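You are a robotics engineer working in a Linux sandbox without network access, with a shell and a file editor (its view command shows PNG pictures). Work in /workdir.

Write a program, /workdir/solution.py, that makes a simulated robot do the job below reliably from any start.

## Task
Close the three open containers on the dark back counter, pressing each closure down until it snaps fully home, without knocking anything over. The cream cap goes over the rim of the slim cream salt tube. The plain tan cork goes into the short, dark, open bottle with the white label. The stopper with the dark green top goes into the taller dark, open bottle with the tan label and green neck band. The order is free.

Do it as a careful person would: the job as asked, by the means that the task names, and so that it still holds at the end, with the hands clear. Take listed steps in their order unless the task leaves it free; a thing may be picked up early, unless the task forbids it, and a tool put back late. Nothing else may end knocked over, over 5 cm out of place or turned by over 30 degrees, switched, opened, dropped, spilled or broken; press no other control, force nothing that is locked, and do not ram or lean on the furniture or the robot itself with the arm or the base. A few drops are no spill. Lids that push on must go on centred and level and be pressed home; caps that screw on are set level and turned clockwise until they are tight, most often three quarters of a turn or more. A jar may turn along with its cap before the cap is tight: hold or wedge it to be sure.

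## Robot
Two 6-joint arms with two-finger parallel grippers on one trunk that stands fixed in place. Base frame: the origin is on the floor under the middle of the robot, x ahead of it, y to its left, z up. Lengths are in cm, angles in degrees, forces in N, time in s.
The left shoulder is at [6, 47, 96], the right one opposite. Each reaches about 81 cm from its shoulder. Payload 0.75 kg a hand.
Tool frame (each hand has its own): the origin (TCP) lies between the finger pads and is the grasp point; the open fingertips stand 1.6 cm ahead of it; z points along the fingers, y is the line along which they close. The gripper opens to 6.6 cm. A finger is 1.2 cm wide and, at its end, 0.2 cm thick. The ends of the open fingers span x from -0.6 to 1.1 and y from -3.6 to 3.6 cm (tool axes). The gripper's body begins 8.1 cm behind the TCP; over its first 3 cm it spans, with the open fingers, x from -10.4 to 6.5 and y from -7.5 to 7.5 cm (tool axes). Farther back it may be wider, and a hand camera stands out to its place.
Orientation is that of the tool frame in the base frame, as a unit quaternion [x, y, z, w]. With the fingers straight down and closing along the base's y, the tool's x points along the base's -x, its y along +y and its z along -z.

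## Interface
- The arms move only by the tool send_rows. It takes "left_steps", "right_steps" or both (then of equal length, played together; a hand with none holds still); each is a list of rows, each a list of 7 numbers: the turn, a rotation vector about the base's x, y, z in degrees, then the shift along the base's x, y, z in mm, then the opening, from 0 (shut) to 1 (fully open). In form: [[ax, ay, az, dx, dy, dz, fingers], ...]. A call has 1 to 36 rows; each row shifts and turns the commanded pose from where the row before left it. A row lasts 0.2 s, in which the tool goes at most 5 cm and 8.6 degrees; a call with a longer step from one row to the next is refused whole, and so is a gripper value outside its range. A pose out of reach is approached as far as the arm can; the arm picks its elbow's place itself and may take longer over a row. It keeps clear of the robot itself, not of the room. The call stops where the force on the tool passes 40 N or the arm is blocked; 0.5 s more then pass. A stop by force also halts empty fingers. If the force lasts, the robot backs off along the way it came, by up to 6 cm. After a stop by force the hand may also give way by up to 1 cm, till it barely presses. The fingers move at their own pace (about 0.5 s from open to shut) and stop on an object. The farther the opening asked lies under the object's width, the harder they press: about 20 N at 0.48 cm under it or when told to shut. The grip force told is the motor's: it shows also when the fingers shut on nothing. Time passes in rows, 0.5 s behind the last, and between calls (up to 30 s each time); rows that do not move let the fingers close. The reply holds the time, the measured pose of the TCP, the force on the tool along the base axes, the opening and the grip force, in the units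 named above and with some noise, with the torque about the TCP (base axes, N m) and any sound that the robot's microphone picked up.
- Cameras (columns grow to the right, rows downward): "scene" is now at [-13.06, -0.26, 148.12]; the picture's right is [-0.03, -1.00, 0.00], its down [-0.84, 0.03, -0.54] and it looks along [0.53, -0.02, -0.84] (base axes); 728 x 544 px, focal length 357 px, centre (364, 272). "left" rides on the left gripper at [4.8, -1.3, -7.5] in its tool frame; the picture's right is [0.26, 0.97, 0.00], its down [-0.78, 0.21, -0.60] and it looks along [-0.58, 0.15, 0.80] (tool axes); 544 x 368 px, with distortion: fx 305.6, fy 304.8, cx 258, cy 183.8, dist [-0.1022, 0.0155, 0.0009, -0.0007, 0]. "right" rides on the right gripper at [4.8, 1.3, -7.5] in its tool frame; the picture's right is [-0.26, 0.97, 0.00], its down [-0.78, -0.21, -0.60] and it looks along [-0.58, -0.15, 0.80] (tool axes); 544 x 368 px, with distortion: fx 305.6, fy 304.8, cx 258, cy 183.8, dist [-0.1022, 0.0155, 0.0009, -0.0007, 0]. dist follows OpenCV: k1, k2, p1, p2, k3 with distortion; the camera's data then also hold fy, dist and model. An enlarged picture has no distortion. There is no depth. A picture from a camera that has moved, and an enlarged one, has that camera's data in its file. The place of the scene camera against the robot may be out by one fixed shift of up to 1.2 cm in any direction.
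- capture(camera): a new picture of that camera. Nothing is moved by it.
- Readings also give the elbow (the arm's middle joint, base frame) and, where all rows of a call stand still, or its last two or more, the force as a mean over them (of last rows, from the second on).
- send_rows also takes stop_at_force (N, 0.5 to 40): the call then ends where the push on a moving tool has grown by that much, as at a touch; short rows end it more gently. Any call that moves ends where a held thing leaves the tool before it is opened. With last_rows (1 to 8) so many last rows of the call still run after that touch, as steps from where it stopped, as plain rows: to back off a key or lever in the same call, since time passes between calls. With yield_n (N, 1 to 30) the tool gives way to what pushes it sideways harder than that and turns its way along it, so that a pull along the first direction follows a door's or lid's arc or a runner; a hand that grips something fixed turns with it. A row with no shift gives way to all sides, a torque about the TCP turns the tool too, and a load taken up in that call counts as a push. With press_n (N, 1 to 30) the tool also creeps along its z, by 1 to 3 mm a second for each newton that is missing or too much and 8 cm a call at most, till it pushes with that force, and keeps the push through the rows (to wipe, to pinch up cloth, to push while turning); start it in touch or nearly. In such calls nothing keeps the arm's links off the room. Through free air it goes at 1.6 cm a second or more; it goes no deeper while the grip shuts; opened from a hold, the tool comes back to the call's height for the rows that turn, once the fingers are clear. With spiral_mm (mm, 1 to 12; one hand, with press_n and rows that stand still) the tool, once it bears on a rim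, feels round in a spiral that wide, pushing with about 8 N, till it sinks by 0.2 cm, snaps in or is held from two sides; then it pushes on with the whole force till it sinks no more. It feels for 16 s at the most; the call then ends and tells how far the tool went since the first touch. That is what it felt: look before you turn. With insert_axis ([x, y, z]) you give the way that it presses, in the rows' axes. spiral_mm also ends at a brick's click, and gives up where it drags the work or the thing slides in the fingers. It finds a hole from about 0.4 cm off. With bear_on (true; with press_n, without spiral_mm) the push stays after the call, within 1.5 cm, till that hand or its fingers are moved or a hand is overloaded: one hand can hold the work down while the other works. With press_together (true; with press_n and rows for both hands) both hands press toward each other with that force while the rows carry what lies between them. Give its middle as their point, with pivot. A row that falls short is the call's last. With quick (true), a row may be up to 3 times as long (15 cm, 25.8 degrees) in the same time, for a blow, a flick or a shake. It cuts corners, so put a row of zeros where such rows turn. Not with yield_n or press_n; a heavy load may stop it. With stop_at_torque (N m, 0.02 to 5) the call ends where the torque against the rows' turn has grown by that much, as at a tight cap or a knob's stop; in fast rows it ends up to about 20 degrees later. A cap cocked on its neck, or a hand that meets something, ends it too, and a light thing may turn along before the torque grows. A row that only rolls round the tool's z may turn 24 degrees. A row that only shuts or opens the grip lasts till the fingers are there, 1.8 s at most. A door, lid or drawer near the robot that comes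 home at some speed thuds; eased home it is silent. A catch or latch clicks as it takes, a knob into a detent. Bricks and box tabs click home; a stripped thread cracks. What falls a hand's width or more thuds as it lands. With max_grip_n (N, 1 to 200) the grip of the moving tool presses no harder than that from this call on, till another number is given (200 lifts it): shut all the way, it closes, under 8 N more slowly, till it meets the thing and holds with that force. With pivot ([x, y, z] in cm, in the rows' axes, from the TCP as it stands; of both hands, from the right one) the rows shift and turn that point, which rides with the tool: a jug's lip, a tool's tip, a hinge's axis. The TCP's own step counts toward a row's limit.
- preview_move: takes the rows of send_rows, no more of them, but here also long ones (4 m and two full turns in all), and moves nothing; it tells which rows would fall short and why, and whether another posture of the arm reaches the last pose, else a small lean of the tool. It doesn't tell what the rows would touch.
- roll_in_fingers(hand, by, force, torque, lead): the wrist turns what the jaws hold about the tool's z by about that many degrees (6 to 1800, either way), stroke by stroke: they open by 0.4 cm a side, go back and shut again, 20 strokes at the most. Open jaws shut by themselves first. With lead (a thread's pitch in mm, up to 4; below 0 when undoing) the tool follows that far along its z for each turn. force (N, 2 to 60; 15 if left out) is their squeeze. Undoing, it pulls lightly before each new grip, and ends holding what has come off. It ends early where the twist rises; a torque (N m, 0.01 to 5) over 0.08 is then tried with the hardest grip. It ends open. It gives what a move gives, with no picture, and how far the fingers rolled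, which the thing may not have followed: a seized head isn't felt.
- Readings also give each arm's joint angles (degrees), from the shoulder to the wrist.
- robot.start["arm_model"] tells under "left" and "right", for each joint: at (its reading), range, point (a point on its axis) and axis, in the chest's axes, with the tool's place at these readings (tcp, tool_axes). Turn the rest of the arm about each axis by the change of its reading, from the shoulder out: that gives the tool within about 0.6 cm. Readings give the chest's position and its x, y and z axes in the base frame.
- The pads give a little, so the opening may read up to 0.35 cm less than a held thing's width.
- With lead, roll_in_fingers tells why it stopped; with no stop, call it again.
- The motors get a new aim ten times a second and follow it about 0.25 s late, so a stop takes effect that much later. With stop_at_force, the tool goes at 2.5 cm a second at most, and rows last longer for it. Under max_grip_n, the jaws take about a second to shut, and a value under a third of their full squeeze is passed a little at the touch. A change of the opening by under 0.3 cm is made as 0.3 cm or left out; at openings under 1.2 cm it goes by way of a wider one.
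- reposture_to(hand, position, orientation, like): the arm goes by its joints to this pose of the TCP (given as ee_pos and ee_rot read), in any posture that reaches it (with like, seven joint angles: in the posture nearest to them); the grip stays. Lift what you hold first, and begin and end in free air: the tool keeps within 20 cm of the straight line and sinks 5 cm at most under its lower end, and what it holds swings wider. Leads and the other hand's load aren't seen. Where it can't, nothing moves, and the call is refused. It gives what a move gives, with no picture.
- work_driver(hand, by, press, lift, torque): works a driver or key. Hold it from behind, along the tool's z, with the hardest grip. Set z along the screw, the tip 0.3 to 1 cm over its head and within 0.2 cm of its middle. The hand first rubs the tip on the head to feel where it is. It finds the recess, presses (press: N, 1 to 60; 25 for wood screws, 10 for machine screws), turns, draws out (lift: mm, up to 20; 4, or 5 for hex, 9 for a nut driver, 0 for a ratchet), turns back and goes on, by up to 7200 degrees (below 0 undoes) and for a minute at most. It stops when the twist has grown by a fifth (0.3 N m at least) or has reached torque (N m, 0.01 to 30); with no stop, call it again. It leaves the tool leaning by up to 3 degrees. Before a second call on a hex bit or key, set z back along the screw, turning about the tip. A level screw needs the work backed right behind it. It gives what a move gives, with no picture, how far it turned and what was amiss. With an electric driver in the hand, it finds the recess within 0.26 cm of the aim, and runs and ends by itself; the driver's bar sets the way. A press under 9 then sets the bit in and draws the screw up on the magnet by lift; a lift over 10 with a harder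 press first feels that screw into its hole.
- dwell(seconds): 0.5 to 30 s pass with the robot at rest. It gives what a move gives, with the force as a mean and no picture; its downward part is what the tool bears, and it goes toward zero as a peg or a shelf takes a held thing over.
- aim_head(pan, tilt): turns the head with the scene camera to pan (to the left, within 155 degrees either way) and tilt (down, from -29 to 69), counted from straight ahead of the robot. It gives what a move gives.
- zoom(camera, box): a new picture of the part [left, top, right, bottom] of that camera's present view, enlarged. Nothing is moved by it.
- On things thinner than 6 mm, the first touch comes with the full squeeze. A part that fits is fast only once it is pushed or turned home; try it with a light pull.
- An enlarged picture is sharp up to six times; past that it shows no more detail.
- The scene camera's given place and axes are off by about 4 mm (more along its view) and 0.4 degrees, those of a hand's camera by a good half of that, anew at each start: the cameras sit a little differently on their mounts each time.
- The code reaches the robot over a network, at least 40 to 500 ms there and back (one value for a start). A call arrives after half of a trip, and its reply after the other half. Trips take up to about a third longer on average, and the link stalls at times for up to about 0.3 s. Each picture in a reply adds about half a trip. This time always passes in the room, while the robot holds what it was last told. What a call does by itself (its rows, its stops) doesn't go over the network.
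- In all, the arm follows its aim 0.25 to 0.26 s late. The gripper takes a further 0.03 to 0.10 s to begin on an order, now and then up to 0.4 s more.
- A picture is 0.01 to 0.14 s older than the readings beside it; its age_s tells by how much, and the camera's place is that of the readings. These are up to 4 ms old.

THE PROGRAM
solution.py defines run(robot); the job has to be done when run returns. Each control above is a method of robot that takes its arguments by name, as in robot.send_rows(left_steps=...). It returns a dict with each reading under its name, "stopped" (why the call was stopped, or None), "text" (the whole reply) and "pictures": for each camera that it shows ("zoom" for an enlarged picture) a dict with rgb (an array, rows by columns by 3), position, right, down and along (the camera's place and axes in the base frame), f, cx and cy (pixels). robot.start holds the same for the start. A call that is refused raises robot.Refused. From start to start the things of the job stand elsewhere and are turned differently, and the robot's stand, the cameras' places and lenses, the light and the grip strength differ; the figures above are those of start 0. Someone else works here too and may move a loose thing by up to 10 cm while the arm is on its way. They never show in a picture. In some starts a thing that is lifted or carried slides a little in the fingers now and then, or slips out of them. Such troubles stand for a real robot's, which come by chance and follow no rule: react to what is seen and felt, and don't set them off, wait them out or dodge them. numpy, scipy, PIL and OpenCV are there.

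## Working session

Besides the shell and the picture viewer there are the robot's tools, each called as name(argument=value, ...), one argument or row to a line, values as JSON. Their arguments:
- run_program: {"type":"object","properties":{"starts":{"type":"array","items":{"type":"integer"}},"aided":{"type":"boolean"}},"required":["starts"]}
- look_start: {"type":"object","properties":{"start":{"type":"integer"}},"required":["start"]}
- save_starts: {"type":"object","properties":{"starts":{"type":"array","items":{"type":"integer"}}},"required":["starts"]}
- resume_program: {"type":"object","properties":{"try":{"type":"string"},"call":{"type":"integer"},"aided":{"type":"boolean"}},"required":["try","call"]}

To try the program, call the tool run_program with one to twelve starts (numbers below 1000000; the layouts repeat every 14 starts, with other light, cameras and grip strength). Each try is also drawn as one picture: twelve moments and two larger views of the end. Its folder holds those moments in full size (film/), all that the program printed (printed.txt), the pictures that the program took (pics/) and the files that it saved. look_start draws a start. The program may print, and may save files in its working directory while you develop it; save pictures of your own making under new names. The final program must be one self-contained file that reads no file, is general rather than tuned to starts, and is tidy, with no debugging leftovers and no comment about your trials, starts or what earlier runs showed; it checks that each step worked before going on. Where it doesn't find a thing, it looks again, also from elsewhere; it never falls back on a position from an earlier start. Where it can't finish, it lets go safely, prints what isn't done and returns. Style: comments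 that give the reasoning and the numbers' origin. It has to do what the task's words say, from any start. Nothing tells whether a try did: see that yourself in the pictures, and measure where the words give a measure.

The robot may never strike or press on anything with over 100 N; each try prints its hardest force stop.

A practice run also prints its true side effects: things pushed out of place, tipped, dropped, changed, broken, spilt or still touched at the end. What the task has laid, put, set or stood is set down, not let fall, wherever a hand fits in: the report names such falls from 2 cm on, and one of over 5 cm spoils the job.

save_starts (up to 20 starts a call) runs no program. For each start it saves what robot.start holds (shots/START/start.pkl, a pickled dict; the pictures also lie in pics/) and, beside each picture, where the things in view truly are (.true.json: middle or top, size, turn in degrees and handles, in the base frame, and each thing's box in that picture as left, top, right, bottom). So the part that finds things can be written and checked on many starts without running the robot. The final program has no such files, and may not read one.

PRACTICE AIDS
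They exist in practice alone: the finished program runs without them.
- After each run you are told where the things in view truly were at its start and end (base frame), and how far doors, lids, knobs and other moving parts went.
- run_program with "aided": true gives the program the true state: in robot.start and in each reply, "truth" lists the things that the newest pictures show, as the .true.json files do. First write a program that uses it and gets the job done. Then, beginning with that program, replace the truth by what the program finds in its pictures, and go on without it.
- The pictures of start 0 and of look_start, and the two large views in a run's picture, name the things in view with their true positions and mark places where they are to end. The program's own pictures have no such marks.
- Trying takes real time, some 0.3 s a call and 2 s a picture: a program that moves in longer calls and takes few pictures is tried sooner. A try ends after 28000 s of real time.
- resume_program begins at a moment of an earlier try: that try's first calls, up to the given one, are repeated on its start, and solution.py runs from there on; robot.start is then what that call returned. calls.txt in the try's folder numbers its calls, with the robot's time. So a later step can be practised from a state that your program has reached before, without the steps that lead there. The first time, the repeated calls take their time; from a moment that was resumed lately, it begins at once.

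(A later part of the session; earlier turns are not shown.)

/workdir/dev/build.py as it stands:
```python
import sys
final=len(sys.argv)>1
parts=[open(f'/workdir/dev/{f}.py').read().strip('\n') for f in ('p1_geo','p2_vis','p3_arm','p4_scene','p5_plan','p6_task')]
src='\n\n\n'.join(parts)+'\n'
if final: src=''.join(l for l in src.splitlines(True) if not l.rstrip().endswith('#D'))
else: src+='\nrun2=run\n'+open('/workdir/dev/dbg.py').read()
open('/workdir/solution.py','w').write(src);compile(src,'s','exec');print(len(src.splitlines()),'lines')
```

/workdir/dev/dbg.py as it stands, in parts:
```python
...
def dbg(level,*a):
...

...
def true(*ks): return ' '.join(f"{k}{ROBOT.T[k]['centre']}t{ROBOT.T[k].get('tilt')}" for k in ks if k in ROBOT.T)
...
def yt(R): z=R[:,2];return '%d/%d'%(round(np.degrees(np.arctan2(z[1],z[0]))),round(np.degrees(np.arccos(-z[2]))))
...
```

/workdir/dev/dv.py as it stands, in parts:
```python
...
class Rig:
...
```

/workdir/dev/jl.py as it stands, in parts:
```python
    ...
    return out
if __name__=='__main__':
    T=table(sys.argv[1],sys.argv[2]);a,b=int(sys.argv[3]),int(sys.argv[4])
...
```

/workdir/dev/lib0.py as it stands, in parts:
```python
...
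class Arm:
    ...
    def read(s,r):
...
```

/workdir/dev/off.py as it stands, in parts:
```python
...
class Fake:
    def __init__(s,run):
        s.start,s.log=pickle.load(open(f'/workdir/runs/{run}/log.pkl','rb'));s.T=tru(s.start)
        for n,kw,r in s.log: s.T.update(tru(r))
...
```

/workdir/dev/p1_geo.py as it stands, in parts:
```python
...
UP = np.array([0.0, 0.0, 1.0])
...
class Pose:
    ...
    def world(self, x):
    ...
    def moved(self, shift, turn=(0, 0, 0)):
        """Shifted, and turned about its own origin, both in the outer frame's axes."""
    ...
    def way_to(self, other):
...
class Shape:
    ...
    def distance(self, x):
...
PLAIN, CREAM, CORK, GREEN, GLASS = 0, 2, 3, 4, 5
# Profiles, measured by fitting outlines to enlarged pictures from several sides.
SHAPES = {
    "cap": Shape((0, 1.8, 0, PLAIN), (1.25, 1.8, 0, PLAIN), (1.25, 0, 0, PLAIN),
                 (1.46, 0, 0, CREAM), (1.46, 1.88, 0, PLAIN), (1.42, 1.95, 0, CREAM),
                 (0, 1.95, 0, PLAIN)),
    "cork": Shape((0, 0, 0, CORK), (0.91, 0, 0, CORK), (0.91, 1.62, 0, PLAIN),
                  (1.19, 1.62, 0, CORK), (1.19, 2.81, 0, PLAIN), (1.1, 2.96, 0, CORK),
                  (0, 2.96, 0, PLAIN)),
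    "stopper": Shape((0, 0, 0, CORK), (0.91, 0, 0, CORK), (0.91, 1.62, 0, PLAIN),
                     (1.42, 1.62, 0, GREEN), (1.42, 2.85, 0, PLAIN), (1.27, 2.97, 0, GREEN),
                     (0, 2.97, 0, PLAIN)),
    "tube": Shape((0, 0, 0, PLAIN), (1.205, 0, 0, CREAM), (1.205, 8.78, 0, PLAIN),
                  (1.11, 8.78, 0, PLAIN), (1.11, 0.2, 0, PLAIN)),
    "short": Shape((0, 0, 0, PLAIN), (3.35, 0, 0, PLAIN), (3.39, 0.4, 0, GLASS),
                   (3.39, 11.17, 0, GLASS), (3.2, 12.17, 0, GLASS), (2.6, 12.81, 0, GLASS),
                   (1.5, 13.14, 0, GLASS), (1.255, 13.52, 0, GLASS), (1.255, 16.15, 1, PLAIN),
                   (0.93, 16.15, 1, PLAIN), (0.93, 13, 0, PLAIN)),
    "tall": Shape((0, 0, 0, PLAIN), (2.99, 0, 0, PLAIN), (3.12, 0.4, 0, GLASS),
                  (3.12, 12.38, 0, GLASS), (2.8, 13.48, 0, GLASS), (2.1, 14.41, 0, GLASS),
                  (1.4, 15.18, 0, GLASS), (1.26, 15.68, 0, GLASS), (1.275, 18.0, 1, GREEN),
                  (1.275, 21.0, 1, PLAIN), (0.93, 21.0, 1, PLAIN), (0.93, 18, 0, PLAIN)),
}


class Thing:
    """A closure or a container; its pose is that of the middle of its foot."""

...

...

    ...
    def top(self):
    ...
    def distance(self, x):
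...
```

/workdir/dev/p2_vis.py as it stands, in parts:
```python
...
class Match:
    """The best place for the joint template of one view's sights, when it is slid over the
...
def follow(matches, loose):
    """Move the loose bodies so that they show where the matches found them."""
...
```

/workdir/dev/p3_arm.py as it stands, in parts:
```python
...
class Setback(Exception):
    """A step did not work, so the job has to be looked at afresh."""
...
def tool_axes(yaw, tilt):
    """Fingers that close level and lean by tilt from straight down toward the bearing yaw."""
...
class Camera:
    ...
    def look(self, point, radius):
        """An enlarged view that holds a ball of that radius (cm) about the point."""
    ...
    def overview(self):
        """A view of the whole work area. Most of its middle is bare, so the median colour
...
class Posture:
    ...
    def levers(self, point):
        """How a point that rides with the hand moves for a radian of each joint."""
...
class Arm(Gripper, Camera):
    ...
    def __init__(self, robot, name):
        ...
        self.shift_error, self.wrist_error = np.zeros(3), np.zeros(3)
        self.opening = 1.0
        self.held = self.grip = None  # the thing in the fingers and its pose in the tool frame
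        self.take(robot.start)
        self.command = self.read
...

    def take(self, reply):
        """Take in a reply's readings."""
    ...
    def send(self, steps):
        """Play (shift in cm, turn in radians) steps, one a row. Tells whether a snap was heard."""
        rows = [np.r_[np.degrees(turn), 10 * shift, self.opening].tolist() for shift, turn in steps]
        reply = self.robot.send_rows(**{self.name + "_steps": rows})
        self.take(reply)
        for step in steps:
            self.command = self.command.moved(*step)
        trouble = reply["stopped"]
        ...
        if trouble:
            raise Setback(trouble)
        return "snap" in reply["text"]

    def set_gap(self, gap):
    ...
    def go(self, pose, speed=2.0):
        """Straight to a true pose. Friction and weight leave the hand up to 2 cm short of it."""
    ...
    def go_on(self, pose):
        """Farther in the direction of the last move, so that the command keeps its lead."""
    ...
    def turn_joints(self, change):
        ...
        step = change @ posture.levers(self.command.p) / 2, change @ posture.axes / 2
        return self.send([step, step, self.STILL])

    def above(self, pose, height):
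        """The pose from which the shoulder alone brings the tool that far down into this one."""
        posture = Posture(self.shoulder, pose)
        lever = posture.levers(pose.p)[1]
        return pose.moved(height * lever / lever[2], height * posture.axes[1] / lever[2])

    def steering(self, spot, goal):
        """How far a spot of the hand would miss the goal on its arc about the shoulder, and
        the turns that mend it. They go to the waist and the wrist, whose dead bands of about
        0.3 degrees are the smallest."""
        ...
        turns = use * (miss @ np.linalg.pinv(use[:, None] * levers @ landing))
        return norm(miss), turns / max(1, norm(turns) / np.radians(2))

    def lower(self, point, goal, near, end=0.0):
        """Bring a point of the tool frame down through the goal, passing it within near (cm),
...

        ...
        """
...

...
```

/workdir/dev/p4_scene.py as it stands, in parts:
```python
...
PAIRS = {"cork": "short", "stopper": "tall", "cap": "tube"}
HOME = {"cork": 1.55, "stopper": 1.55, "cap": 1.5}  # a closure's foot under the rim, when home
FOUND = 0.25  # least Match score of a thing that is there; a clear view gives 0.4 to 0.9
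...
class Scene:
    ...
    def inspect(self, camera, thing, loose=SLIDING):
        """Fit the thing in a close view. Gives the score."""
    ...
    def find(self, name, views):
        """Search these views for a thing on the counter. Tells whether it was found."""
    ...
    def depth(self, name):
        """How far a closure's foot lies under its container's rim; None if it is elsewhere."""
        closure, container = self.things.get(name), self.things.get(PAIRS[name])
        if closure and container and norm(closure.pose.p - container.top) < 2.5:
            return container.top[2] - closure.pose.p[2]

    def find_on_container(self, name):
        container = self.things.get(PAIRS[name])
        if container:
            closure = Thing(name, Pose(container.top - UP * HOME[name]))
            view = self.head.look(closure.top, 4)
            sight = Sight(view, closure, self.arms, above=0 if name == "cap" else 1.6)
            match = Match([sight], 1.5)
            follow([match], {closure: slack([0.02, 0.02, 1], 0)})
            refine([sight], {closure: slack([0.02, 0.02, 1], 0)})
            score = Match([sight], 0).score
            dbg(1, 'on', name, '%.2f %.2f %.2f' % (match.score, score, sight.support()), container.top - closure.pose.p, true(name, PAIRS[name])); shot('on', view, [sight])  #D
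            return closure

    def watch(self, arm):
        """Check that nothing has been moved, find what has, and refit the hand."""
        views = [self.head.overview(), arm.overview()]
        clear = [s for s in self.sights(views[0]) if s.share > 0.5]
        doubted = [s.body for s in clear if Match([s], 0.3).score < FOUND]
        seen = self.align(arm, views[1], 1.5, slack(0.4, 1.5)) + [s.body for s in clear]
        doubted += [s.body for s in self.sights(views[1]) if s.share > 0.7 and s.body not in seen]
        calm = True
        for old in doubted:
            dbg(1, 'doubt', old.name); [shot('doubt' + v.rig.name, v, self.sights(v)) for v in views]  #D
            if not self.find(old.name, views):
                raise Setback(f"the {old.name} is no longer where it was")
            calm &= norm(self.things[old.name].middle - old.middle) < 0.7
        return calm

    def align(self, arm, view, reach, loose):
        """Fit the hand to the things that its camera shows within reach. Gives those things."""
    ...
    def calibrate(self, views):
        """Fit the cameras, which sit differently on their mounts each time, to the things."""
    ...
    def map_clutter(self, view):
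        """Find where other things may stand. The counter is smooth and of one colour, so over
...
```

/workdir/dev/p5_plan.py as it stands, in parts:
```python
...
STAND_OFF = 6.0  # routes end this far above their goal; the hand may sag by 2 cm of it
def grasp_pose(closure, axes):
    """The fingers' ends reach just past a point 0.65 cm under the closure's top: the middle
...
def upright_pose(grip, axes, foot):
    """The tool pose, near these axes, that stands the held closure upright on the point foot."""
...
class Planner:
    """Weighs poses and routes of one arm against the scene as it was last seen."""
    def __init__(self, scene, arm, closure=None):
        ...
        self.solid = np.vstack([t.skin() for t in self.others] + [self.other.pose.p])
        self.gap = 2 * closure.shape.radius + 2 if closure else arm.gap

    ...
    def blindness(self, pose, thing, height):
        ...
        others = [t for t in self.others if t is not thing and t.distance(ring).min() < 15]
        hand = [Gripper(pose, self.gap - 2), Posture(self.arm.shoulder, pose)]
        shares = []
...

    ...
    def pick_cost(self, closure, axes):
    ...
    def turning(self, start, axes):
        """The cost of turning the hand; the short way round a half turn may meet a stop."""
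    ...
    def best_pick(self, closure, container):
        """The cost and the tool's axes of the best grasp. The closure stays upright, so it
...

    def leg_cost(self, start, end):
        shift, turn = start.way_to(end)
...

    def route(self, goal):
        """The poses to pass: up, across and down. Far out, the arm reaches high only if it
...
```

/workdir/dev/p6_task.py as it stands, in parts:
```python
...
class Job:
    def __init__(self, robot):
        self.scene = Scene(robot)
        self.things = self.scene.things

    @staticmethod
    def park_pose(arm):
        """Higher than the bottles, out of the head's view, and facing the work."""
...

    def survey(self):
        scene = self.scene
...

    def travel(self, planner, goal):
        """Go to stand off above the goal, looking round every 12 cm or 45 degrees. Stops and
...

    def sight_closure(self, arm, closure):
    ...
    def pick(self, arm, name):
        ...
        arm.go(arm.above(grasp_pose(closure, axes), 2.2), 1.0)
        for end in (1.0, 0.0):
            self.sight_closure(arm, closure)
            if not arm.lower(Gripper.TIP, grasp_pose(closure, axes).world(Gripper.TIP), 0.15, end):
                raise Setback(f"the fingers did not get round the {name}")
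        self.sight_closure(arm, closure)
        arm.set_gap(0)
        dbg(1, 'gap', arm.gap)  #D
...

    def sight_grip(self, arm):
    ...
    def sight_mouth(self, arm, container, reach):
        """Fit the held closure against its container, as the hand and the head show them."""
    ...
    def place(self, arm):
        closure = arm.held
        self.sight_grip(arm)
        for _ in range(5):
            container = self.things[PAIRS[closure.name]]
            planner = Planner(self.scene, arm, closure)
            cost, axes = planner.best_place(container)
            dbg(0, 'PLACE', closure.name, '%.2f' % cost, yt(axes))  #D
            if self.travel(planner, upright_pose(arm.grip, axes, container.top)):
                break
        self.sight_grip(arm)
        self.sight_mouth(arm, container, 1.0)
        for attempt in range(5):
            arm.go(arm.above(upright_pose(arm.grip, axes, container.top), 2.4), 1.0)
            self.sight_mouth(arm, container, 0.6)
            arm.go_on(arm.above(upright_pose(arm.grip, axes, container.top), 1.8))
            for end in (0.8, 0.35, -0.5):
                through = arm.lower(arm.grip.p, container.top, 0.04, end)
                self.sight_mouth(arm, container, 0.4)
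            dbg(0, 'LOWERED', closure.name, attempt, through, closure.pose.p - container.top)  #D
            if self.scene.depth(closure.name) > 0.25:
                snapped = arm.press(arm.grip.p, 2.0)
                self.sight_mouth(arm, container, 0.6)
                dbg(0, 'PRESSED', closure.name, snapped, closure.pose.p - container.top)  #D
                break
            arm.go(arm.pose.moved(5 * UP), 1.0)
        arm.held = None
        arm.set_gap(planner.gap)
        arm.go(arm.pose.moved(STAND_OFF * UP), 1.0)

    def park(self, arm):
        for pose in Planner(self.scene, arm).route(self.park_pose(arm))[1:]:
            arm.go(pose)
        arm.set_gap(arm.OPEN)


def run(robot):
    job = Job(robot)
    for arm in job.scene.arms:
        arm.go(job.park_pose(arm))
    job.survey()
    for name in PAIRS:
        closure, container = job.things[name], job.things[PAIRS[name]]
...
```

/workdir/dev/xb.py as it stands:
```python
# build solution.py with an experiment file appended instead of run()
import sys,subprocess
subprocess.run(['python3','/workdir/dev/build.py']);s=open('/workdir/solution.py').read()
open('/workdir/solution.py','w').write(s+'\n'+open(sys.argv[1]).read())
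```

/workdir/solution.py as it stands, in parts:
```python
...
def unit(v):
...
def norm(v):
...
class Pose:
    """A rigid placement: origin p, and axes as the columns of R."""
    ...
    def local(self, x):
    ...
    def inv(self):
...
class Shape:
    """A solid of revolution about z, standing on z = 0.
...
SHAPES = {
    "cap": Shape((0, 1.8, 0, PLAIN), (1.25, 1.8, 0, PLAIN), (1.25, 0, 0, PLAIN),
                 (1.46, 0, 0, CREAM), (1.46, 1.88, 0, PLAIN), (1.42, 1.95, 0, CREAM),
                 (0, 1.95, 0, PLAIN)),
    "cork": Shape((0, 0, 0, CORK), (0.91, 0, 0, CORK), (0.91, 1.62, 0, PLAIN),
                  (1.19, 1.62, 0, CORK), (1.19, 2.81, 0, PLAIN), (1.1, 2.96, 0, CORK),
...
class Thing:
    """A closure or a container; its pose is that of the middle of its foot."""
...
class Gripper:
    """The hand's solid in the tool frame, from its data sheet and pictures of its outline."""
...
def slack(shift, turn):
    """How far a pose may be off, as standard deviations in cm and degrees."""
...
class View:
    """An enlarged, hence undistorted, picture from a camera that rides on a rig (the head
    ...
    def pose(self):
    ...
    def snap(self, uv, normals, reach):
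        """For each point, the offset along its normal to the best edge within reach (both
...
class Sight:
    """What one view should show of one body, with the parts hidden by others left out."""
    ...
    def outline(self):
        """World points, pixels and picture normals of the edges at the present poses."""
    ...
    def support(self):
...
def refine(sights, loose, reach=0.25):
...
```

```bash
cd /workdir
ls runs/013_start0 | grep -E '^d(2[89]|30)' | tr '\n' ' '; python3 - <<'E'
import cv2,numpy as np
d='runs/013_start0/'
a=[cv2.imread(d+f) for f in('pics/282_zoom.png','d283_mh.jpg','pics/283_zoom.png','d283_ms.jpg')]
a=[cv2.resize(m[:,m.shape[1]//2-m.shape[0]*2//5:m.shape[1]//2+m.shape[0]*2//5] if i<2 else m[122:422,244:484],(480,600),interpolation=cv2.INTER_CUBIC) for i,m in enumerate(a)]
for i in(0,2): a[i]=(255*(a[i]/255.)**.7).astype(np.uint8)
cv2.imwrite('dev/m.png',np.hstack(a))
E
```

```text
d283_mh.jpg d283_ms.jpg d302_mh.jpg d302_ms.jpg d306_mh.jpg d306_ms.jpg [ WARN:0@0.008] global loadsave.cpp:275 findDecoder imread_('runs/013_start0/pics/282_zoom.png'): can't open/read file: check file path/integrity
[ WARN:0@0.010] global loadsave.cpp:275 findDecoder imread_('runs/013_start0/pics/283_zoom.png'): can't open/read file: check file path/integrity
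Traceback (most recent call last):
  File "<stdin>", line 4, in <module>
AttributeError: 'NoneType' object has no attribute 'shape'
```

View /workdir/dev/m.png

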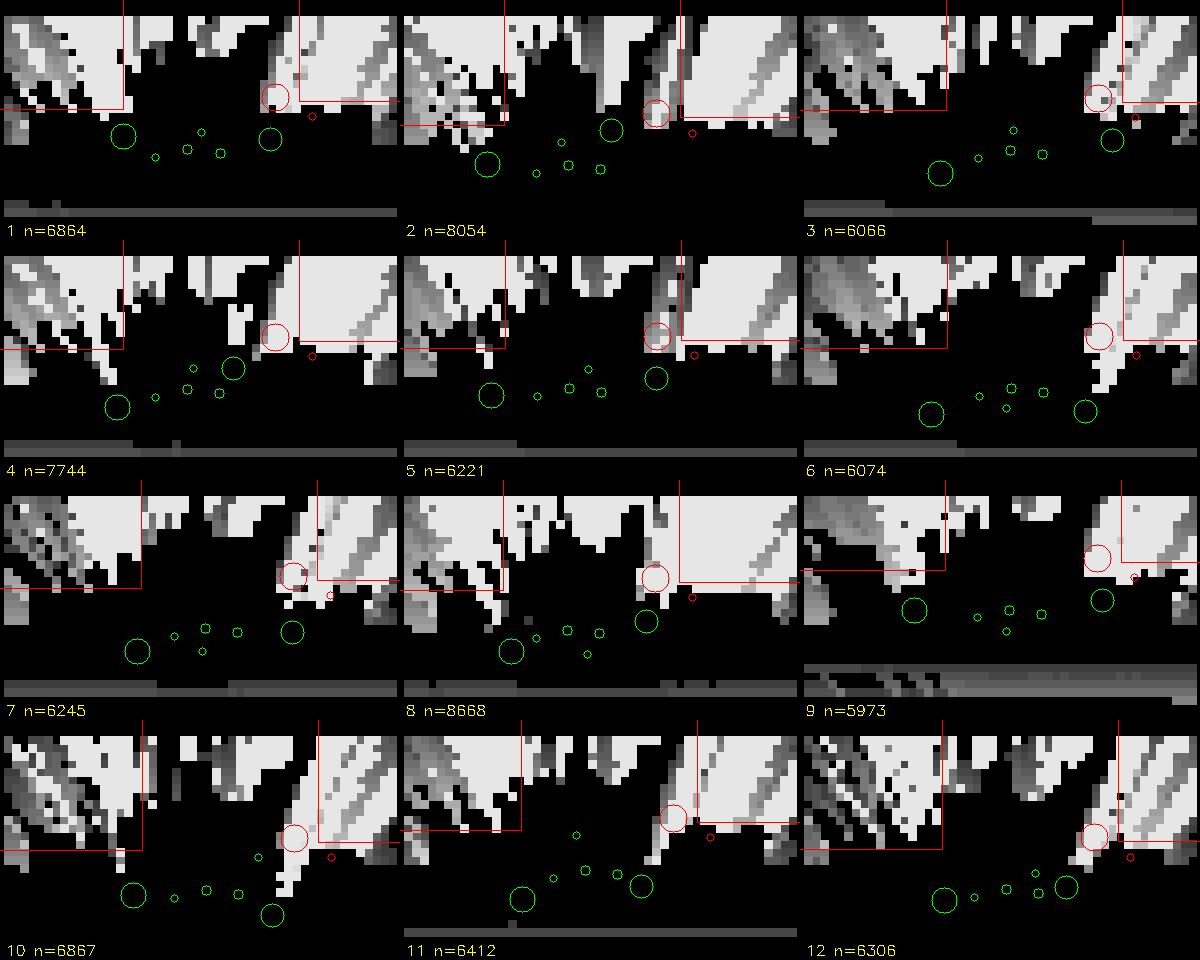

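```bash
cd /workdir && ls runs/013_start0/pics | wc -l; du -sh runs; df -h . | tail -1; python3 - <<'E'
import cv2,numpy as np,pickle
d='runs/013_start0/';L=pickle.load(open(d+'log.pkl','rb'))[1];rows=[]
for n in (283,302):
    a=[L[n-2][2]['pictures']['zoom']['rgb'][...,::-1],cv2.imread(d+f'd{n}_mh.jpg'),L[n-1][2]['pictures']['zoom']['rgb'][...,::-1],cv2.imread(d+f'd{n}_ms.jpg')]
    a=[cv2.resize(m[:,m.shape[1]//2-m.shape[0]*2//5:m.shape[1]//2+m.shape[0]*2//5] if i<2 else m[182:382,284:444],(400,500),interpolation=cv2.INTER_CUBIC) for i,m in enumerate(a)]
    for i in(0,2): a[i]=(255*(a[i]/255.)**.7).astype(np.uint8)
    rows.append(np.hstack(a))
cv2.imwrite('dev/m.png',np.vstack(rows))
E
```

```text
364
1.4G	runs
/dev/vda        252G  4.2G   77G   6% /
```

View /workdir/dev/m.png

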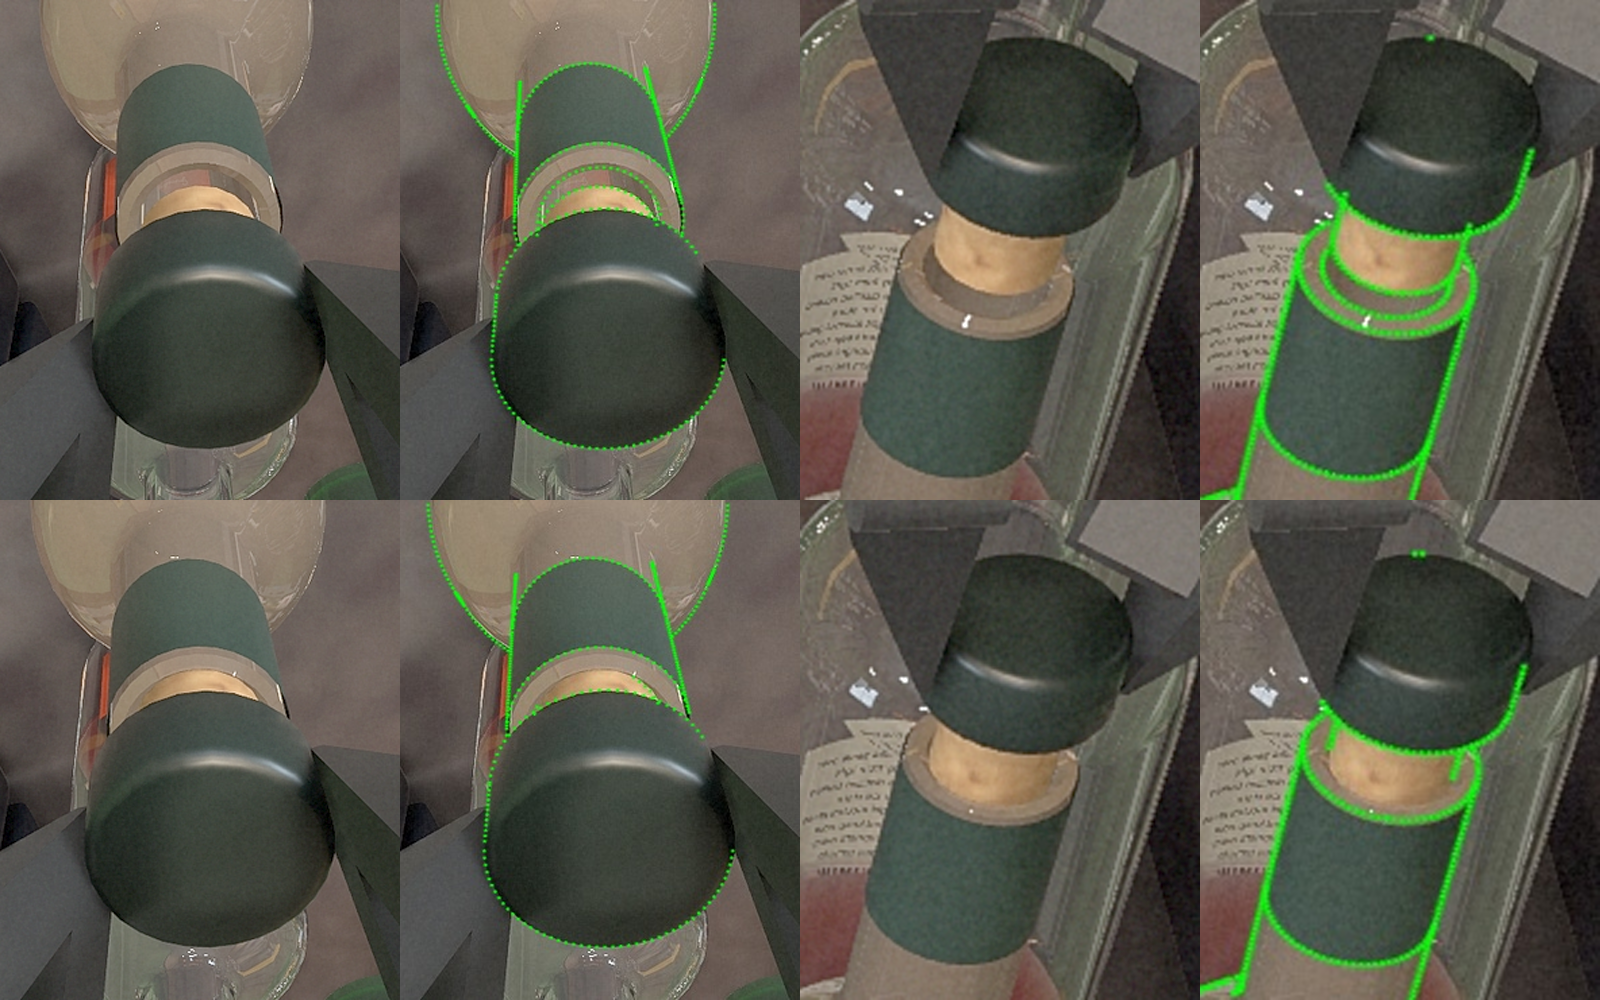

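```bash
cd /workdir/dev && cat > replay.py <<'E'
# replay a run's own solution.py on its log; collects what shot() was given
import sys,pickle,os
def replay(run,hook=None,upto=10**9,src=None):
    d=f'/workdir/runs/{run}/';st,log=pickle.load(open(d+'log.pkl','rb'));os.makedirs('/tmp/rp',exist_ok=True);os.chdir('/tmp/rp')
    G={};exec(open(src or d+'solution.py').read(),G);out=[]
    class End(BaseException): pass
    class R:
        start=st;Refused=ValueError;i=0
        def __getattr__(s,n):
            def f(**k):
                if s.i>=min(upto,len(log)) or log[s.i][0]!=n: raise End
                s.i+=1;return log[s.i-1][2]
            return f
    r=R();G['Rec'].save=lambda s:0
    def shot(tag,v,ss): out.append(dict(n=r.i,tag=tag,rgb=(v.rgb-8).astype('uint8'),f=v.f,c=v.centre,pose=(v.pose.p,v.pose.R),cc=v.rig.counter_colour,things={s.body.name:(s.body.pose.p,s.body.pose.R) for s in ss},hands=[(b.pose.p,b.pose.R,b.gap) for b in ss[0].blockers if hasattr(b,'gap')] if ss else []))
    G['shot']=shot
    if hook: hook(G)
    try: G['run'](r)
    except End: pass
    except Exception as e: print('exc',e)
    print(run,'replayed',r.i,len(log));os.chdir('/workdir/dev');return out
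if __name__=='__main__':
    pickle.dump(replay(sys.argv[1],upto=int(sys.argv[2])),open(f'/workdir/dev/shots_{sys.argv[1]}.pkl','wb'))
E
(OMP_NUM_THREADS=1 python3 replay.py 013_start0 1000 & OMP_NUM_THREADS=1 python3 replay.py 016_start0 1000; wait)
cat > sb.py <<'E'
from off import *
import glob
pairs=[]
for f in sys.argv[2:]:
    o=pickle.load(open(f,'rb'));pairs+=[(a,b) for a,b in zip(o,o[1:]) if a['tag']=='mh']
cn=sys.argv[1];bn=PAIRS[cn]
ROWS={k:[list(x) for x in zip(s.r,s.h,s.crease,s.paint)] for k,s in SHAPES.items()}
if len(ROWS['tall'])==12: ROWS['tall'][9:10]=[[1.275,20.9,1,0],[1.26,21,0,0]]
# free parameters: (shape, rows, column)
PAR={'cork':[('cork',[1],0),('cork',[2],0),('cork',[2,3],1),('cork',[3,4],0),('cork',[4,5,6],1),('short',[7,8],0),('short',[9,10],0)],
'stopper':[('stopper',[1],0),('stopper',[2],0),('stopper',[2,3],1),('stopper',[3,4],0),('stopper',[4,5,6],1),('tall',[8,9],0),('tall',[8],1),('tall',[9],1),('tall',[10],0),('tall',[11,12],0)],
'cap':[('cap',[3,4],0),('cap',[4,5,6],1),('tube',[1,2],0),('tube',[3,4],0),('tube',[2,3],1)]}[cn]
D=[]
for a,b in pairs:
    if cn not in a['things']: continue
    c,t=(Thing(k,Pose(*a['things'][k])) for k in(cn,bn))
    if not .15<(c.pose.p-t.top)[2]<3: continue
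    V=[]
    for x in(a,b): r=Rig(Pose(*x['pose']));V.append(View(dict(rgb=x['rgb'],f=x['f'],cx=x['c'][0],cy=x['c'][1]),r,Pose([0,0,0])))
    D.append((V,c,t,[Gripper(Pose(p,R),g) for p,R,g in a['hands']],c.pose.p-t.top))
D=D[::max(1,len(D)//25)];tot=np.zeros(len(PAR))
for it in range(5):
    H=np.eye(len(PAR))/.05**2;g=-H@tot;sup=[]
    for V,c,t,hands,_ in D:
        c.shape,t.shape=Shape(*ROWS[cn]),Shape(*ROWS[bn])
        ss=[Sight(v,x,[c,t]+hands,above=x.shape.height-3.2 if x is t and cn!='cap' else -1) for v in V for x in(c,t)];loose={V[0].rig:slack(.3,.3),c:slack(.3,2),t:slack(.2,0)}
        refine(ss,loose,.1);J=[];r=[];W=[];sup.append([s.support() for s in ss])
        for s in ss:
            w,uv,n=s.outline();px=max(2,.05/s.pixel);off,wt=s.view.snap(uv,n,px);wt=wt/(1+(2.5*off/px)**2)**2/max(1,.04/s.pixel)**2
            cam=s.view.pose;x=cam.local(w);pull=(np.c_[n,-(n*x[:,:2]).sum(1)/x[:,2]]*s.view.f/x[:,2:])@cam.R.T
            Jp=np.hstack([(int(b is s.body)-int(b is s.view.rig))*np.c_[pull,np.cross(w-b.pose.p,pull)] for b in loose])
            S=s.body.shape;q=np.c_[norm(s.points[:,:2]),s.points[:,2]];P=np.c_[S.r,S.h]
            sh=np.array([np.clip((q-u)@(v-u)/((v-u)@(v-u)),0,1) for u,v in zip(P,P[1:])]);i=np.argmin([norm(q-u-k[:,None]*(v-u)) for u,v,k in zip(P,P[1:],sh)],0);k=sh[i,np.arange(len(q))]
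            pl=pull@s.body.pose.R;dd=[(pl[:,:2]*unit(s.points[:,:2])).sum(1),pl[:,2]]
            Js=np.array([(nm==s.body.name)*dd[col]*(np.isin(i,rows)*(1-k)+np.isin(i+1,rows)*k) for nm,rows,col in PAR]).T
            J.append(np.c_[Js,Jp]);r.append(off);W.append(wt)
        J,r,W=np.vstack(J),np.concatenate(r),np.concatenate(W);m=len(PAR);A=J.T@(J*W[:,None]);b=J.T@(W*r);A[m:,m:]+=np.diag(np.concatenate(list(loose.values()))**-2.)
        K=A[:m,m:]@np.linalg.inv(A[m:,m:]);H+=A[:m,:m]-K@A[m:,:m];g+=b[:m]-K@b[m:]
    d=np.linalg.solve(H,g);tot+=d
    for (nm,rows,col),x in zip(PAR,d):
        for i in rows: ROWS[nm][i][col]+=x
    if it in(0,4): print(len(D),np.mean(sup,0),'rel change',np.mean([c.pose.p-t.top-e for V,c,t,h,e in D],0).round(3).tolist())
print([(nm,rows,'rh'[col],'%.3f(%+.3f±%.3f)'%(ROWS[nm][rows[0]][col],x,s)) for (nm,rows,col),x,s in zip(PAR,tot,np.sqrt(np.diag(np.linalg.inv(H))))])
E
for k in cork stopper cap; do python3 sb.py $k shots_*.pkl; done
```

```text
016_start0 replayed 1000 1304
013_start0 replayed 561 561
6 [0.97 0.77 0.91 0.89] rel change [-0.023, 0.026, 0.023]
6 [0.96 0.78 0.92 0.88] rel change [-0.022, 0.03, -0.001]
[('cork', [1], 'r', '0.896(-0.014±0.005)'), ('cork', [2], 'r', '0.938(+0.028±0.015)'), ('cork', [2, 3], 'h', '1.645(+0.025±0.013)'), ('cork', [3, 4], 'r', '1.191(+0.001±0.004)'), ('cork', [4, 5, 6], 'h', '2.838(+0.028±0.012)'), ('short', [7, 8], 'r', '1.249(-0.006±0.002)'), ('short', [9, 10], 'r', '0.941(+0.011±0.003)')]
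27 [0.96 0.84 0.93 0.92] rel change [-0.038, 0.017, 0.037]
27 [0.97 0.83 0.96 0.9 ] rel change [-0.088, 0.034, 0.073]
[('stopper', [1], 'r', '0.886(-0.024±0.003)'), ('stopper', [2], 'r', '0.934(+0.024±0.011)'), ('stopper', [2, 3], 'h', '1.673(+0.053±0.008)'), ('stopper', [3, 4], 'r', '1.422(+0.002±0.003)'), ('stopper', [4, 5, 6], 'h', '2.884(+0.034±0.006)'), ('tall', [8, 9], 'r', '1.289(+0.014±0.001)'), ('tall', [8], 'h', '18.038(+0.038±0.004)'), ('tall', [9], 'h', '20.921(+0.021±0.004)'), ('tall', [10], 'r', '1.237(-0.023±0.007)'), ('tall', [11, 12], 'r', '0.934(+0.004±0.002)')]
20 [0.93 0.97 0.95 1.  ] rel change [0.0, -0.001, -0.004]
20 [0.92 0.98 0.95 1.  ] rel change [0.001, -0.002, 0.037]
[('cap', [3, 4], 'r', '1.464(+0.004±0.002)'), ('cap', [4, 5, 6], 'h', '1.872(-0.008±0.005)'), ('tube', [1, 2], 'r', '1.207(+0.002±0.001)'), ('tube', [3, 4], 'r', '1.092(-0.018±0.006)'), ('tube', [2, 3], 'h', '8.742(-0.038±0.012)')]
```

```bash
cd /workdir/dev
python3 - <<'E'
p='p1_geo.py';s=open(p).read()
a=s.index('SHAPES = {');b=s.index('class Thing')
s=s[:a]+'''SHAPES = {
    "tall": Shape((0, 0, 0, PLAIN), (2.99, 0, 0, PLAIN), (3.12, 0.4, 0, GLASS),
                  (3.12, 12.38, 0, GLASS), (2.8, 13.48, 0, GLASS), (2.1, 14.41, 0, GLASS),
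                  (1.4, 15.18, 0, GLASS), (1.25, 15.68, 0, GLASS), (1.25, 18.0, 0, PLAIN),
                  (1.289, 18.04, 1, GREEN), (1.289, 20.92, 1, PLAIN), (1.24, 21.0, 0, PLAIN),
                  (0.936, 21.0, 1, PLAIN), (0.936, 18, 0, PLAIN)),
    "short": Shape((0, 0, 0, PLAIN), (3.35, 0, 0, PLAIN), (3.39, 0.4, 0, GLASS),
                   (3.39, 11.17, 0, GLASS), (3.2, 12.17, 0, GLASS), (2.6, 12.81, 0, GLASS),
                   (1.5, 13.14, 0, GLASS), (1.25, 13.52, 0, GLASS), (1.25, 16.15, 1, PLAIN),
                   (0.939, 16.15, 1, PLAIN), (0.939, 13, 0, PLAIN)),
    "tube": Shape((0, 0, 0, PLAIN), (1.207, 0, 0, CREAM), (1.207, 8.78, 0, PLAIN),
                  (1.1, 8.78, 0, PLAIN), (1.1, 0.2, 0, PLAIN)),
    "cork": Shape((0, 0, 0, CORK), (0.89, 0, 0, CORK), (0.935, 1.65, 0, PLAIN),
                  (1.19, 1.65, 0, CORK), (1.19, 2.84, 0, PLAIN), (1.1, 2.99, 0, CORK),
                  (0, 2.99, 0, PLAIN)),
    "stopper": Shape((0, 0, 0, CORK), (0.89, 0, 0, CORK), (0.935, 1.67, 0, PLAIN),
                     (1.422, 1.67, 0, GREEN), (1.422, 2.88, 0, PLAIN), (1.27, 3.0, 0, GREEN),
                     (0, 3.0, 0, PLAIN)),
    "cap": Shape((0, 1.8, 0, PLAIN), (1.25, 1.8, 0, PLAIN), (1.25, 0, 0, PLAIN),
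                 (1.464, 0, 0, CREAM), (1.464, 1.87, 0, PLAIN), (1.42, 1.94, 0, CREAM),
                 (0, 1.94, 0, PLAIN)),
}


'''+s[b:]
open(p,'w').write(s)

p='p3_arm.py';s=open(p).read()
s=s.replace('''one a row. Tells whether a snap was heard."""''','''one a row."""''')
s=s.replace('''            raise Setback(trouble)
        return "snap" in reply["text"]
''','''            raise Setback(trouble)
''').replace('''        self.take(reply)
        for step''','''        self.take(reply)
        self.snapped |= "snap" in reply["text"]
        for step''').replace('''        self.opening = 1.0
''','''        self.opening = 1.0
        self.snapped = False
''').replace("        return self.send([step, step, self.STILL])\n",'''        self.send([step, step, self.STILL])

    def dip(self, point, drop, turns=0):
        """Lower a point of the tool frame by the shoulder, adding these turns of the joints.

        Straight moves wobble, as each joint sticks and slips in its turn. So only the shoulder
        lowers the hand, while friction keeps the other joints nearly as they were aimed.
        """
        lever = self.posture.levers(self.pose.world(point))[1]
        self.turn_joints(turns - self.SHOULDER * drop / lever[2])
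''')
a=s.index("    def lower(self")
s=s[:a]+'''    def lower(self, point, goal, near, hover):
        """Bring a point of the tool frame down toward the goal, till it is under hover cm above
        it and aimed at it within near cm. Tells whether it got there before passing the goal."""
        for _ in range(60):
            spot = self.pose.world(point)
            height = spot[2] - goal[2]
            miss, turns = self.steering(spot, goal)
            dbg(2, 'lower miss%.2f' % miss, spot - goal, self.force)  #D
            if height < 0.06 or self.force[2] > 20:  # plainly more than the joints' friction
                break
            if height < hover and miss < near:
                return True
            drop = np.clip(0.4 * (height - hover), 0.15, 0.6) * (height > hover + 3 * max(0, miss - 0.15))
            self.dip(point, drop, turns * (miss > near / 2))
        return False

    def drop_in(self, point, goal):
        """From a hover, go down in one quick step, which leaves the hand least time to stray.
        Tells whether the point sank past the goal; if not, it is raised clear again."""
        def height():
            return self.pose.world(point)[2] - goal[2]

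        for _ in range(6):
            self.lower(point, goal, 0.04, 0.35)
            self.dip(point, 0.6 + max(0, min(height(), 0.35)))  # on a rim, 0.6 cm gives about 5 N
            if -0.3 < height() < 0.12:
                self.dip(point, 0.3)
            dbg(2, 'drop', self.pose.world(point) - goal, self.force)  #D
            if height() < 0.12:  # or else the step only took up the shoulder's dead band
                break
        if height() < -0.3:
            return True
        self.dip(point, -1.8)
        for _ in range(12):
            if height() < 0.3:
                self.dip(point, -0.4)
        self.dip(point, 1.0)  # half of the dead band
        return False

    def press(self, point, travel):
        """Push a point of the tool frame straight down, 3 N harder at each step, until a
        snap is heard, it has gone travel cm or the force nears the arm's limit. Then ease off."""
        start = self.pose.world(point)
        lead = self.read.way_to(self.command)
        for _ in range(24):
            spot = self.pose.world(point)
            if self.snapped or start[2] - spot[2] > travel or self.force[2] > 34:
                break
            # A container tilts along with the least sideways drift, so that is steered out.
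            drift, turns = self.steering(spot, np.r_[start[:2], spot[2]])
            push = -3 * self.posture.levers(spot)[:, 2] * self.GIVE
            self.turn_joints(push * (drift < 0.25) + turns * (drift > 0.05))
            dbg(2, 'press', self.pose.world(point) - start, self.force, self.gap, self.snapped)  #D
        drift = (self.pose.world(point) - start) * [1, 1, 0]
        shift, turn = self.command.way_to(self.read.moved(*lead).moved(-drift))
        self.send([(shift / 4, turn / 4)] * 4)
        dbg(2, 'eased', self.pose.world(point) - start, self.force)  #D
'''
s=s.replace('''        return norm(miss), turns / max(1, norm(turns) / np.radians(2))''','''        turns *= max(1, 0.08 / max(norm(miss), 0.01))  # the arm ignores steps under 0.8 mm
        return norm(miss), turns / max(1, norm(turns) / np.radians(2))''')
open(p,'w').write(s)

p='p4_scene.py';s=open(p).read()
s=s.replace('''HOME = {"cork": 1.55, "stopper": 1.55, "cap": 1.5}  # a closure's foot under the rim, when home''','''HOME = 1.6  # how far a closure's foot lies under the rim when it is home''')
a=s.index("    def find_on_container");b=s.index("    def watch")
s=s[:a]+'''    def find_on_container(self, name):
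        """Tells whether a closure is seen on its container."""
        container = self.things.get(PAIRS.get(name))
        if not container:
            return False
        closure = Thing(name, Pose(container.top - UP * HOME))
        view = self.head.look(closure.top, 4)
        sight = Sight(view, closure, self.arms, above=0 if name == "cap" else HOME)
        follow([Match([sight], 1.5)], {closure: slack([0.02, 0.02, 1], 0)})
        refine([sight], {closure: slack([0.02, 0.02, 1], 0.5)})
        dbg(1, 'on', name, '%.2f %.2f' % (Match([sight], 0).score, sight.support()), container.top - closure.pose.p, true(name, PAIRS[name])); shot('on', view, [sight])  #D
        # The bare tube is half a likeness of its cap, but bears out only a third of its outline.
        if Match([sight], 0).score < FOUND or sight.support() < 0.6:
            return False
        self.things[name] = closure
        return True

    def update(self, views):
        """Look for each thing where it may be expected, and else search these views."""
        held = [arm.held.name for arm in self.arms if arm.held]
        for name in SHAPES:
            if name in held or self.find_on_container(name):
                continue
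            old = self.things.get(name)
            if not old or self.inspect(self.head, old) < FOUND:
                self.things.pop(name, None)
                self.find(name, views)

'''+s[b:]
s=s.replace('''"""How far a closure's foot lies under its container's rim; None if it is elsewhere."""''','''"""How far a closure's foot lies under its container's rim; 0 if it is elsewhere."""''')
s=s.replace('''            return container.top[2] - closure.pose.p[2]
''','''            return container.top[2] - closure.pose.p[2]
        return 0.0
''')
open(p,'w').write(s)

p='p5_plan.py';s=open(p).read()
s=s.replace("2 * closure.shape.radius + 2 if","2 * closure.shape.radius + 2.4 if").replace("self.gap - 2)","self.gap - 2.4)")
s=s.replace('''    def leg_cost(''','''    def best_push(self, closure):
        """The cost and the tool's axes for pressing on a closure with the fingertips."""
        ways = [tool_axes(yaw, tilt) for tilt in (5, 20, 35) for yaw in range(-180, 180, 12)]
        return min(((self.pick_cost(closure, axes) + self.turning(self.arm.pose.R, axes)
                     + 3 * (1 + axes[2, 2]), axes) for axes in ways), key=lambda option: option[0])

    def leg_cost(''')
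open(p,'w').write(s)

p='p6_task.py';s=open(p).read()
s=s.replace('''        self.things = self.scene.things
''','''        self.things = self.scene.things
        self.snapped = set()
''')
a=s.index("    def survey");b=s.index("    def travel")
s=s[:a]+'''    def begin(self):
        scene = self.scene
        for arm in scene.arms:
            arm.go(self.park_pose(arm))
        views = [camera.overview() for camera in scene.cameras]
        for name in SHAPES:
            scene.find(name, views[:1])
        scene.calibrate(views)
        scene.map_clutter(views[0])

    def survey(self):
        scene = self.scene
        for arm in scene.arms:
            self.park(arm)
        views = [camera.overview() for camera in scene.cameras]
        scene.update(views)
        scene.map_clutter(views[0])

    def still_open(self):
        """A closure rests 1 mm short of home till it snaps, so the sound counts as well."""
        return [name for name in PAIRS
                if name not in self.snapped or self.scene.depth(name) < HOME - 0.2]

'''+s[b:]
s=s.replace('''        for end in (1.0, 0.0):
            self.sight_closure(arm, closure)
            if not arm.lower(Gripper.TIP, grasp_pose(closure, axes).world(Gripper.TIP), 0.15, end):
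                raise Setback(f"the fingers did not get round the {name}")
        self.sight_closure(arm, closure)
''','''        for hover in (1.2, 0.15):
            self.sight_closure(arm, closure)
            arm.lower(Gripper.TIP, grasp_pose(closure, axes).world(Gripper.TIP), 0.15, hover)
        self.sight_closure(arm, closure)
        dbg(1, 'pick miss', arm.pose.world(Gripper.TIP) - grasp_pose(closure, axes).world(Gripper.TIP))  #D
        if norm(arm.pose.world(Gripper.TIP) - grasp_pose(closure, axes).world(Gripper.TIP)) > 0.55:
            raise Setback(f"the fingers did not get round the {name}")
''')
a=s.index("        self.sight_grip(arm)\n        self.sight_mouth(arm, container, 1.0)")
s=s[:a]+'''        self.sight_grip(arm)
        self.sight_mouth(arm, container, 1.0)
        self.enter(arm, container, axes)
        try:
            arm.press(arm.grip.p, HOME - self.scene.depth(closure.name) + 0.6)
            self.sight_mouth(arm, container, 0.6); dbg(0, 'PRESSED', closure.name, arm.snapped, closure.pose.p - container.top)  #D
        finally:
            arm.held = None
            arm.set_gap(planner.gap)

    def enter(self, arm, container, axes):
        """Get the held closure started on its container. The fit has 0.5 mm of play and the
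        hand strays by as much, so it may land on the rim. Sliding it from there would tip the
        container along, so it is lifted and aimed again."""
        for _ in range(8):
            arm.go(arm.above(upright_pose(arm.grip, axes, container.top), 2.8), 1.0)
            self.sight_mouth(arm, container, 0.6)
            arm.go_on(arm.above(upright_pose(arm.grip, axes, container.top), 1.5))
            arm.lower(arm.grip.p, container.top, 0.15, 0.8)
            for _ in range(4):
                self.sight_mouth(arm, container, 0.4)
                if arm.drop_in(arm.grip.p, container.top):
                    self.sight_mouth(arm, container, 0.4)
                    if self.scene.depth(arm.held.name) > 0.25:
                        dbg(0, 'IN', arm.held.name)  #D
                        return
                dbg(0, 'RIM', arm.held.name)  #D
            arm.go(arm.pose.moved(STAND_OFF * UP), 1.0)
        raise Setback(f"the {arm.held.name} would not go on")

    def push(self, arm, name):
        """Press a closure that sits loosely home with the shut fingertips."""
        closure = self.things[name]
        planner = Planner(self.scene, arm, closure)
        axes = planner.best_push(closure)[1]
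        corner = np.array([0.7, 0, 1.6])  # the lower end of the tips' edge on a leaning hand
        goal = Pose(closure.top - axes @ corner, axes)
        dbg(0, 'PUSH', name, arm.name, yt(axes))  #D
        if not self.travel(planner, goal):
            raise Setback("something has been moved")
        self.sight_closure(arm, closure)
        arm.go(arm.above(goal, 2.8), 1.0)
        self.sight_closure(arm, closure)
        arm.set_gap(0)
        arm.lower(corner, closure.top, 0.15, 0.3)
        arm.press(corner, HOME - self.scene.depth(name) + 0.9)

    def park(self, arm):
        """Rise clear of whatever the fingers are at, and draw back."""
        if norm(arm.pose.p - self.park_pose(arm).p) < 4:
            return
        if not arm.held and 1 < arm.gap < 4:
            arm.set_gap(arm.gap + 2)
        if min(t.distance(arm.pose.p) for t in self.things.values() if t is not arm.held) < 5:
            arm.go(arm.pose.moved(STAND_OFF * UP), 1.0)
        for pose in Planner(self.scene, arm).route(self.park_pose(arm))[1:]:
            arm.go(pose)
        if not arm.held:
            arm.set_gap(arm.OPEN)

    def close(self, name):
        closure, container = self.things[name], self.things[PAIRS[name]]
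        loose = self.scene.depth(name) > 0.25
        planners = [Planner(self.scene, arm, closure) for arm in self.scene.arms]
        planners = [p for p in planners if p.arm.held] or planners
        arm = min(planners, key=lambda p: (p.best_push(closure) if loose else p.best_pick(closure, container))[0]).arm
        arm.snapped = False
        try:
            if loose and not arm.held:
                self.push(arm, name)
            else:
                if not arm.held:
                    self.pick(arm, name)
                self.place(arm)
        finally:
            if arm.snapped:
                self.snapped.add(name)


def run(robot):
    job = Job(robot)
    job.begin()
    tries = dict.fromkeys(PAIRS, 0)
    while todo := [n for n in job.still_open() if tries[n] < 4 and n in job.things and PAIRS[n] in job.things]:
        name = ([a.held.name for a in job.scene.arms if a.held] + [min(todo, key=tries.get)])[0]
        tries[name] += 1
        try:
            job.close(name)
        except (Setback, robot.Refused) as trouble:
            print(f"Setback with the {name}: {trouble}")
            dbg(0, 'SETBACK', trouble)  #D
        job.survey()
    print("open:", job.still_open())
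'''
open(p,'w').write(s)
E
python3 build.py
cat > rep.py <<'E'
# one-paragraph digest of each try of a run
import sys,re,glob,numpy as np
V=lambda s:np.array(s.split(),float)
for d in sorted(glob.glob(f'/workdir/runs/{sys.argv[1]}_*'),key=lambda x:int(x.split('start')[1])):
    o=[];F=0;dr=0
    for l in open(d+'/dbg.txt'):
        n=re.match(r'\s*\[(\d+)\]',l);n=n[1] if n else '';w=l.split()[1:]
        if not w: continue
        if w[0]=='PICK': o.append(f'\n  [{n}] {w[1]} {w[2][0]} {w[3]} {w[4]}')
        elif w[0]=='PLACE': o.append('->'+w[3])
        elif w[0]=='RIM': o.append('r')
        elif w[0]=='IN': o.append('IN');F=dr=0
        elif w[0]=='press': a=re.findall(r'\[([^]]*)\]',l);F=max(F,V(a[2])[2]);dr=max(dr,np.hypot(*V(a[1])[:2]))
        elif w[0]=='PRESSED': o.append('%s F%.0f drift%.2f d%.2f'%('SNAP' if w[2]=='True' else 'nosnap',F,dr,V(re.findall(r'\[([^]]*)\]',l)[1])[2]))
        elif w[0]=='doubt': o.append(f'?{w[1]}[{n}]')
        elif w[0].isupper(): o.append(f'<[{n}] '+' '.join(w)[:70]+'>')
        elif w[0]=='#':
            t=re.sub(r"'stops so far[^']*'|'heard: snap'",'',' '.join(w[2:]))
            if len(t)>6: o.append(f'#[{n}]'+t[:60])
    print(d.split('/')[-1],'calls',n,' '.join(o))
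E
```

```text
1430 lines
```

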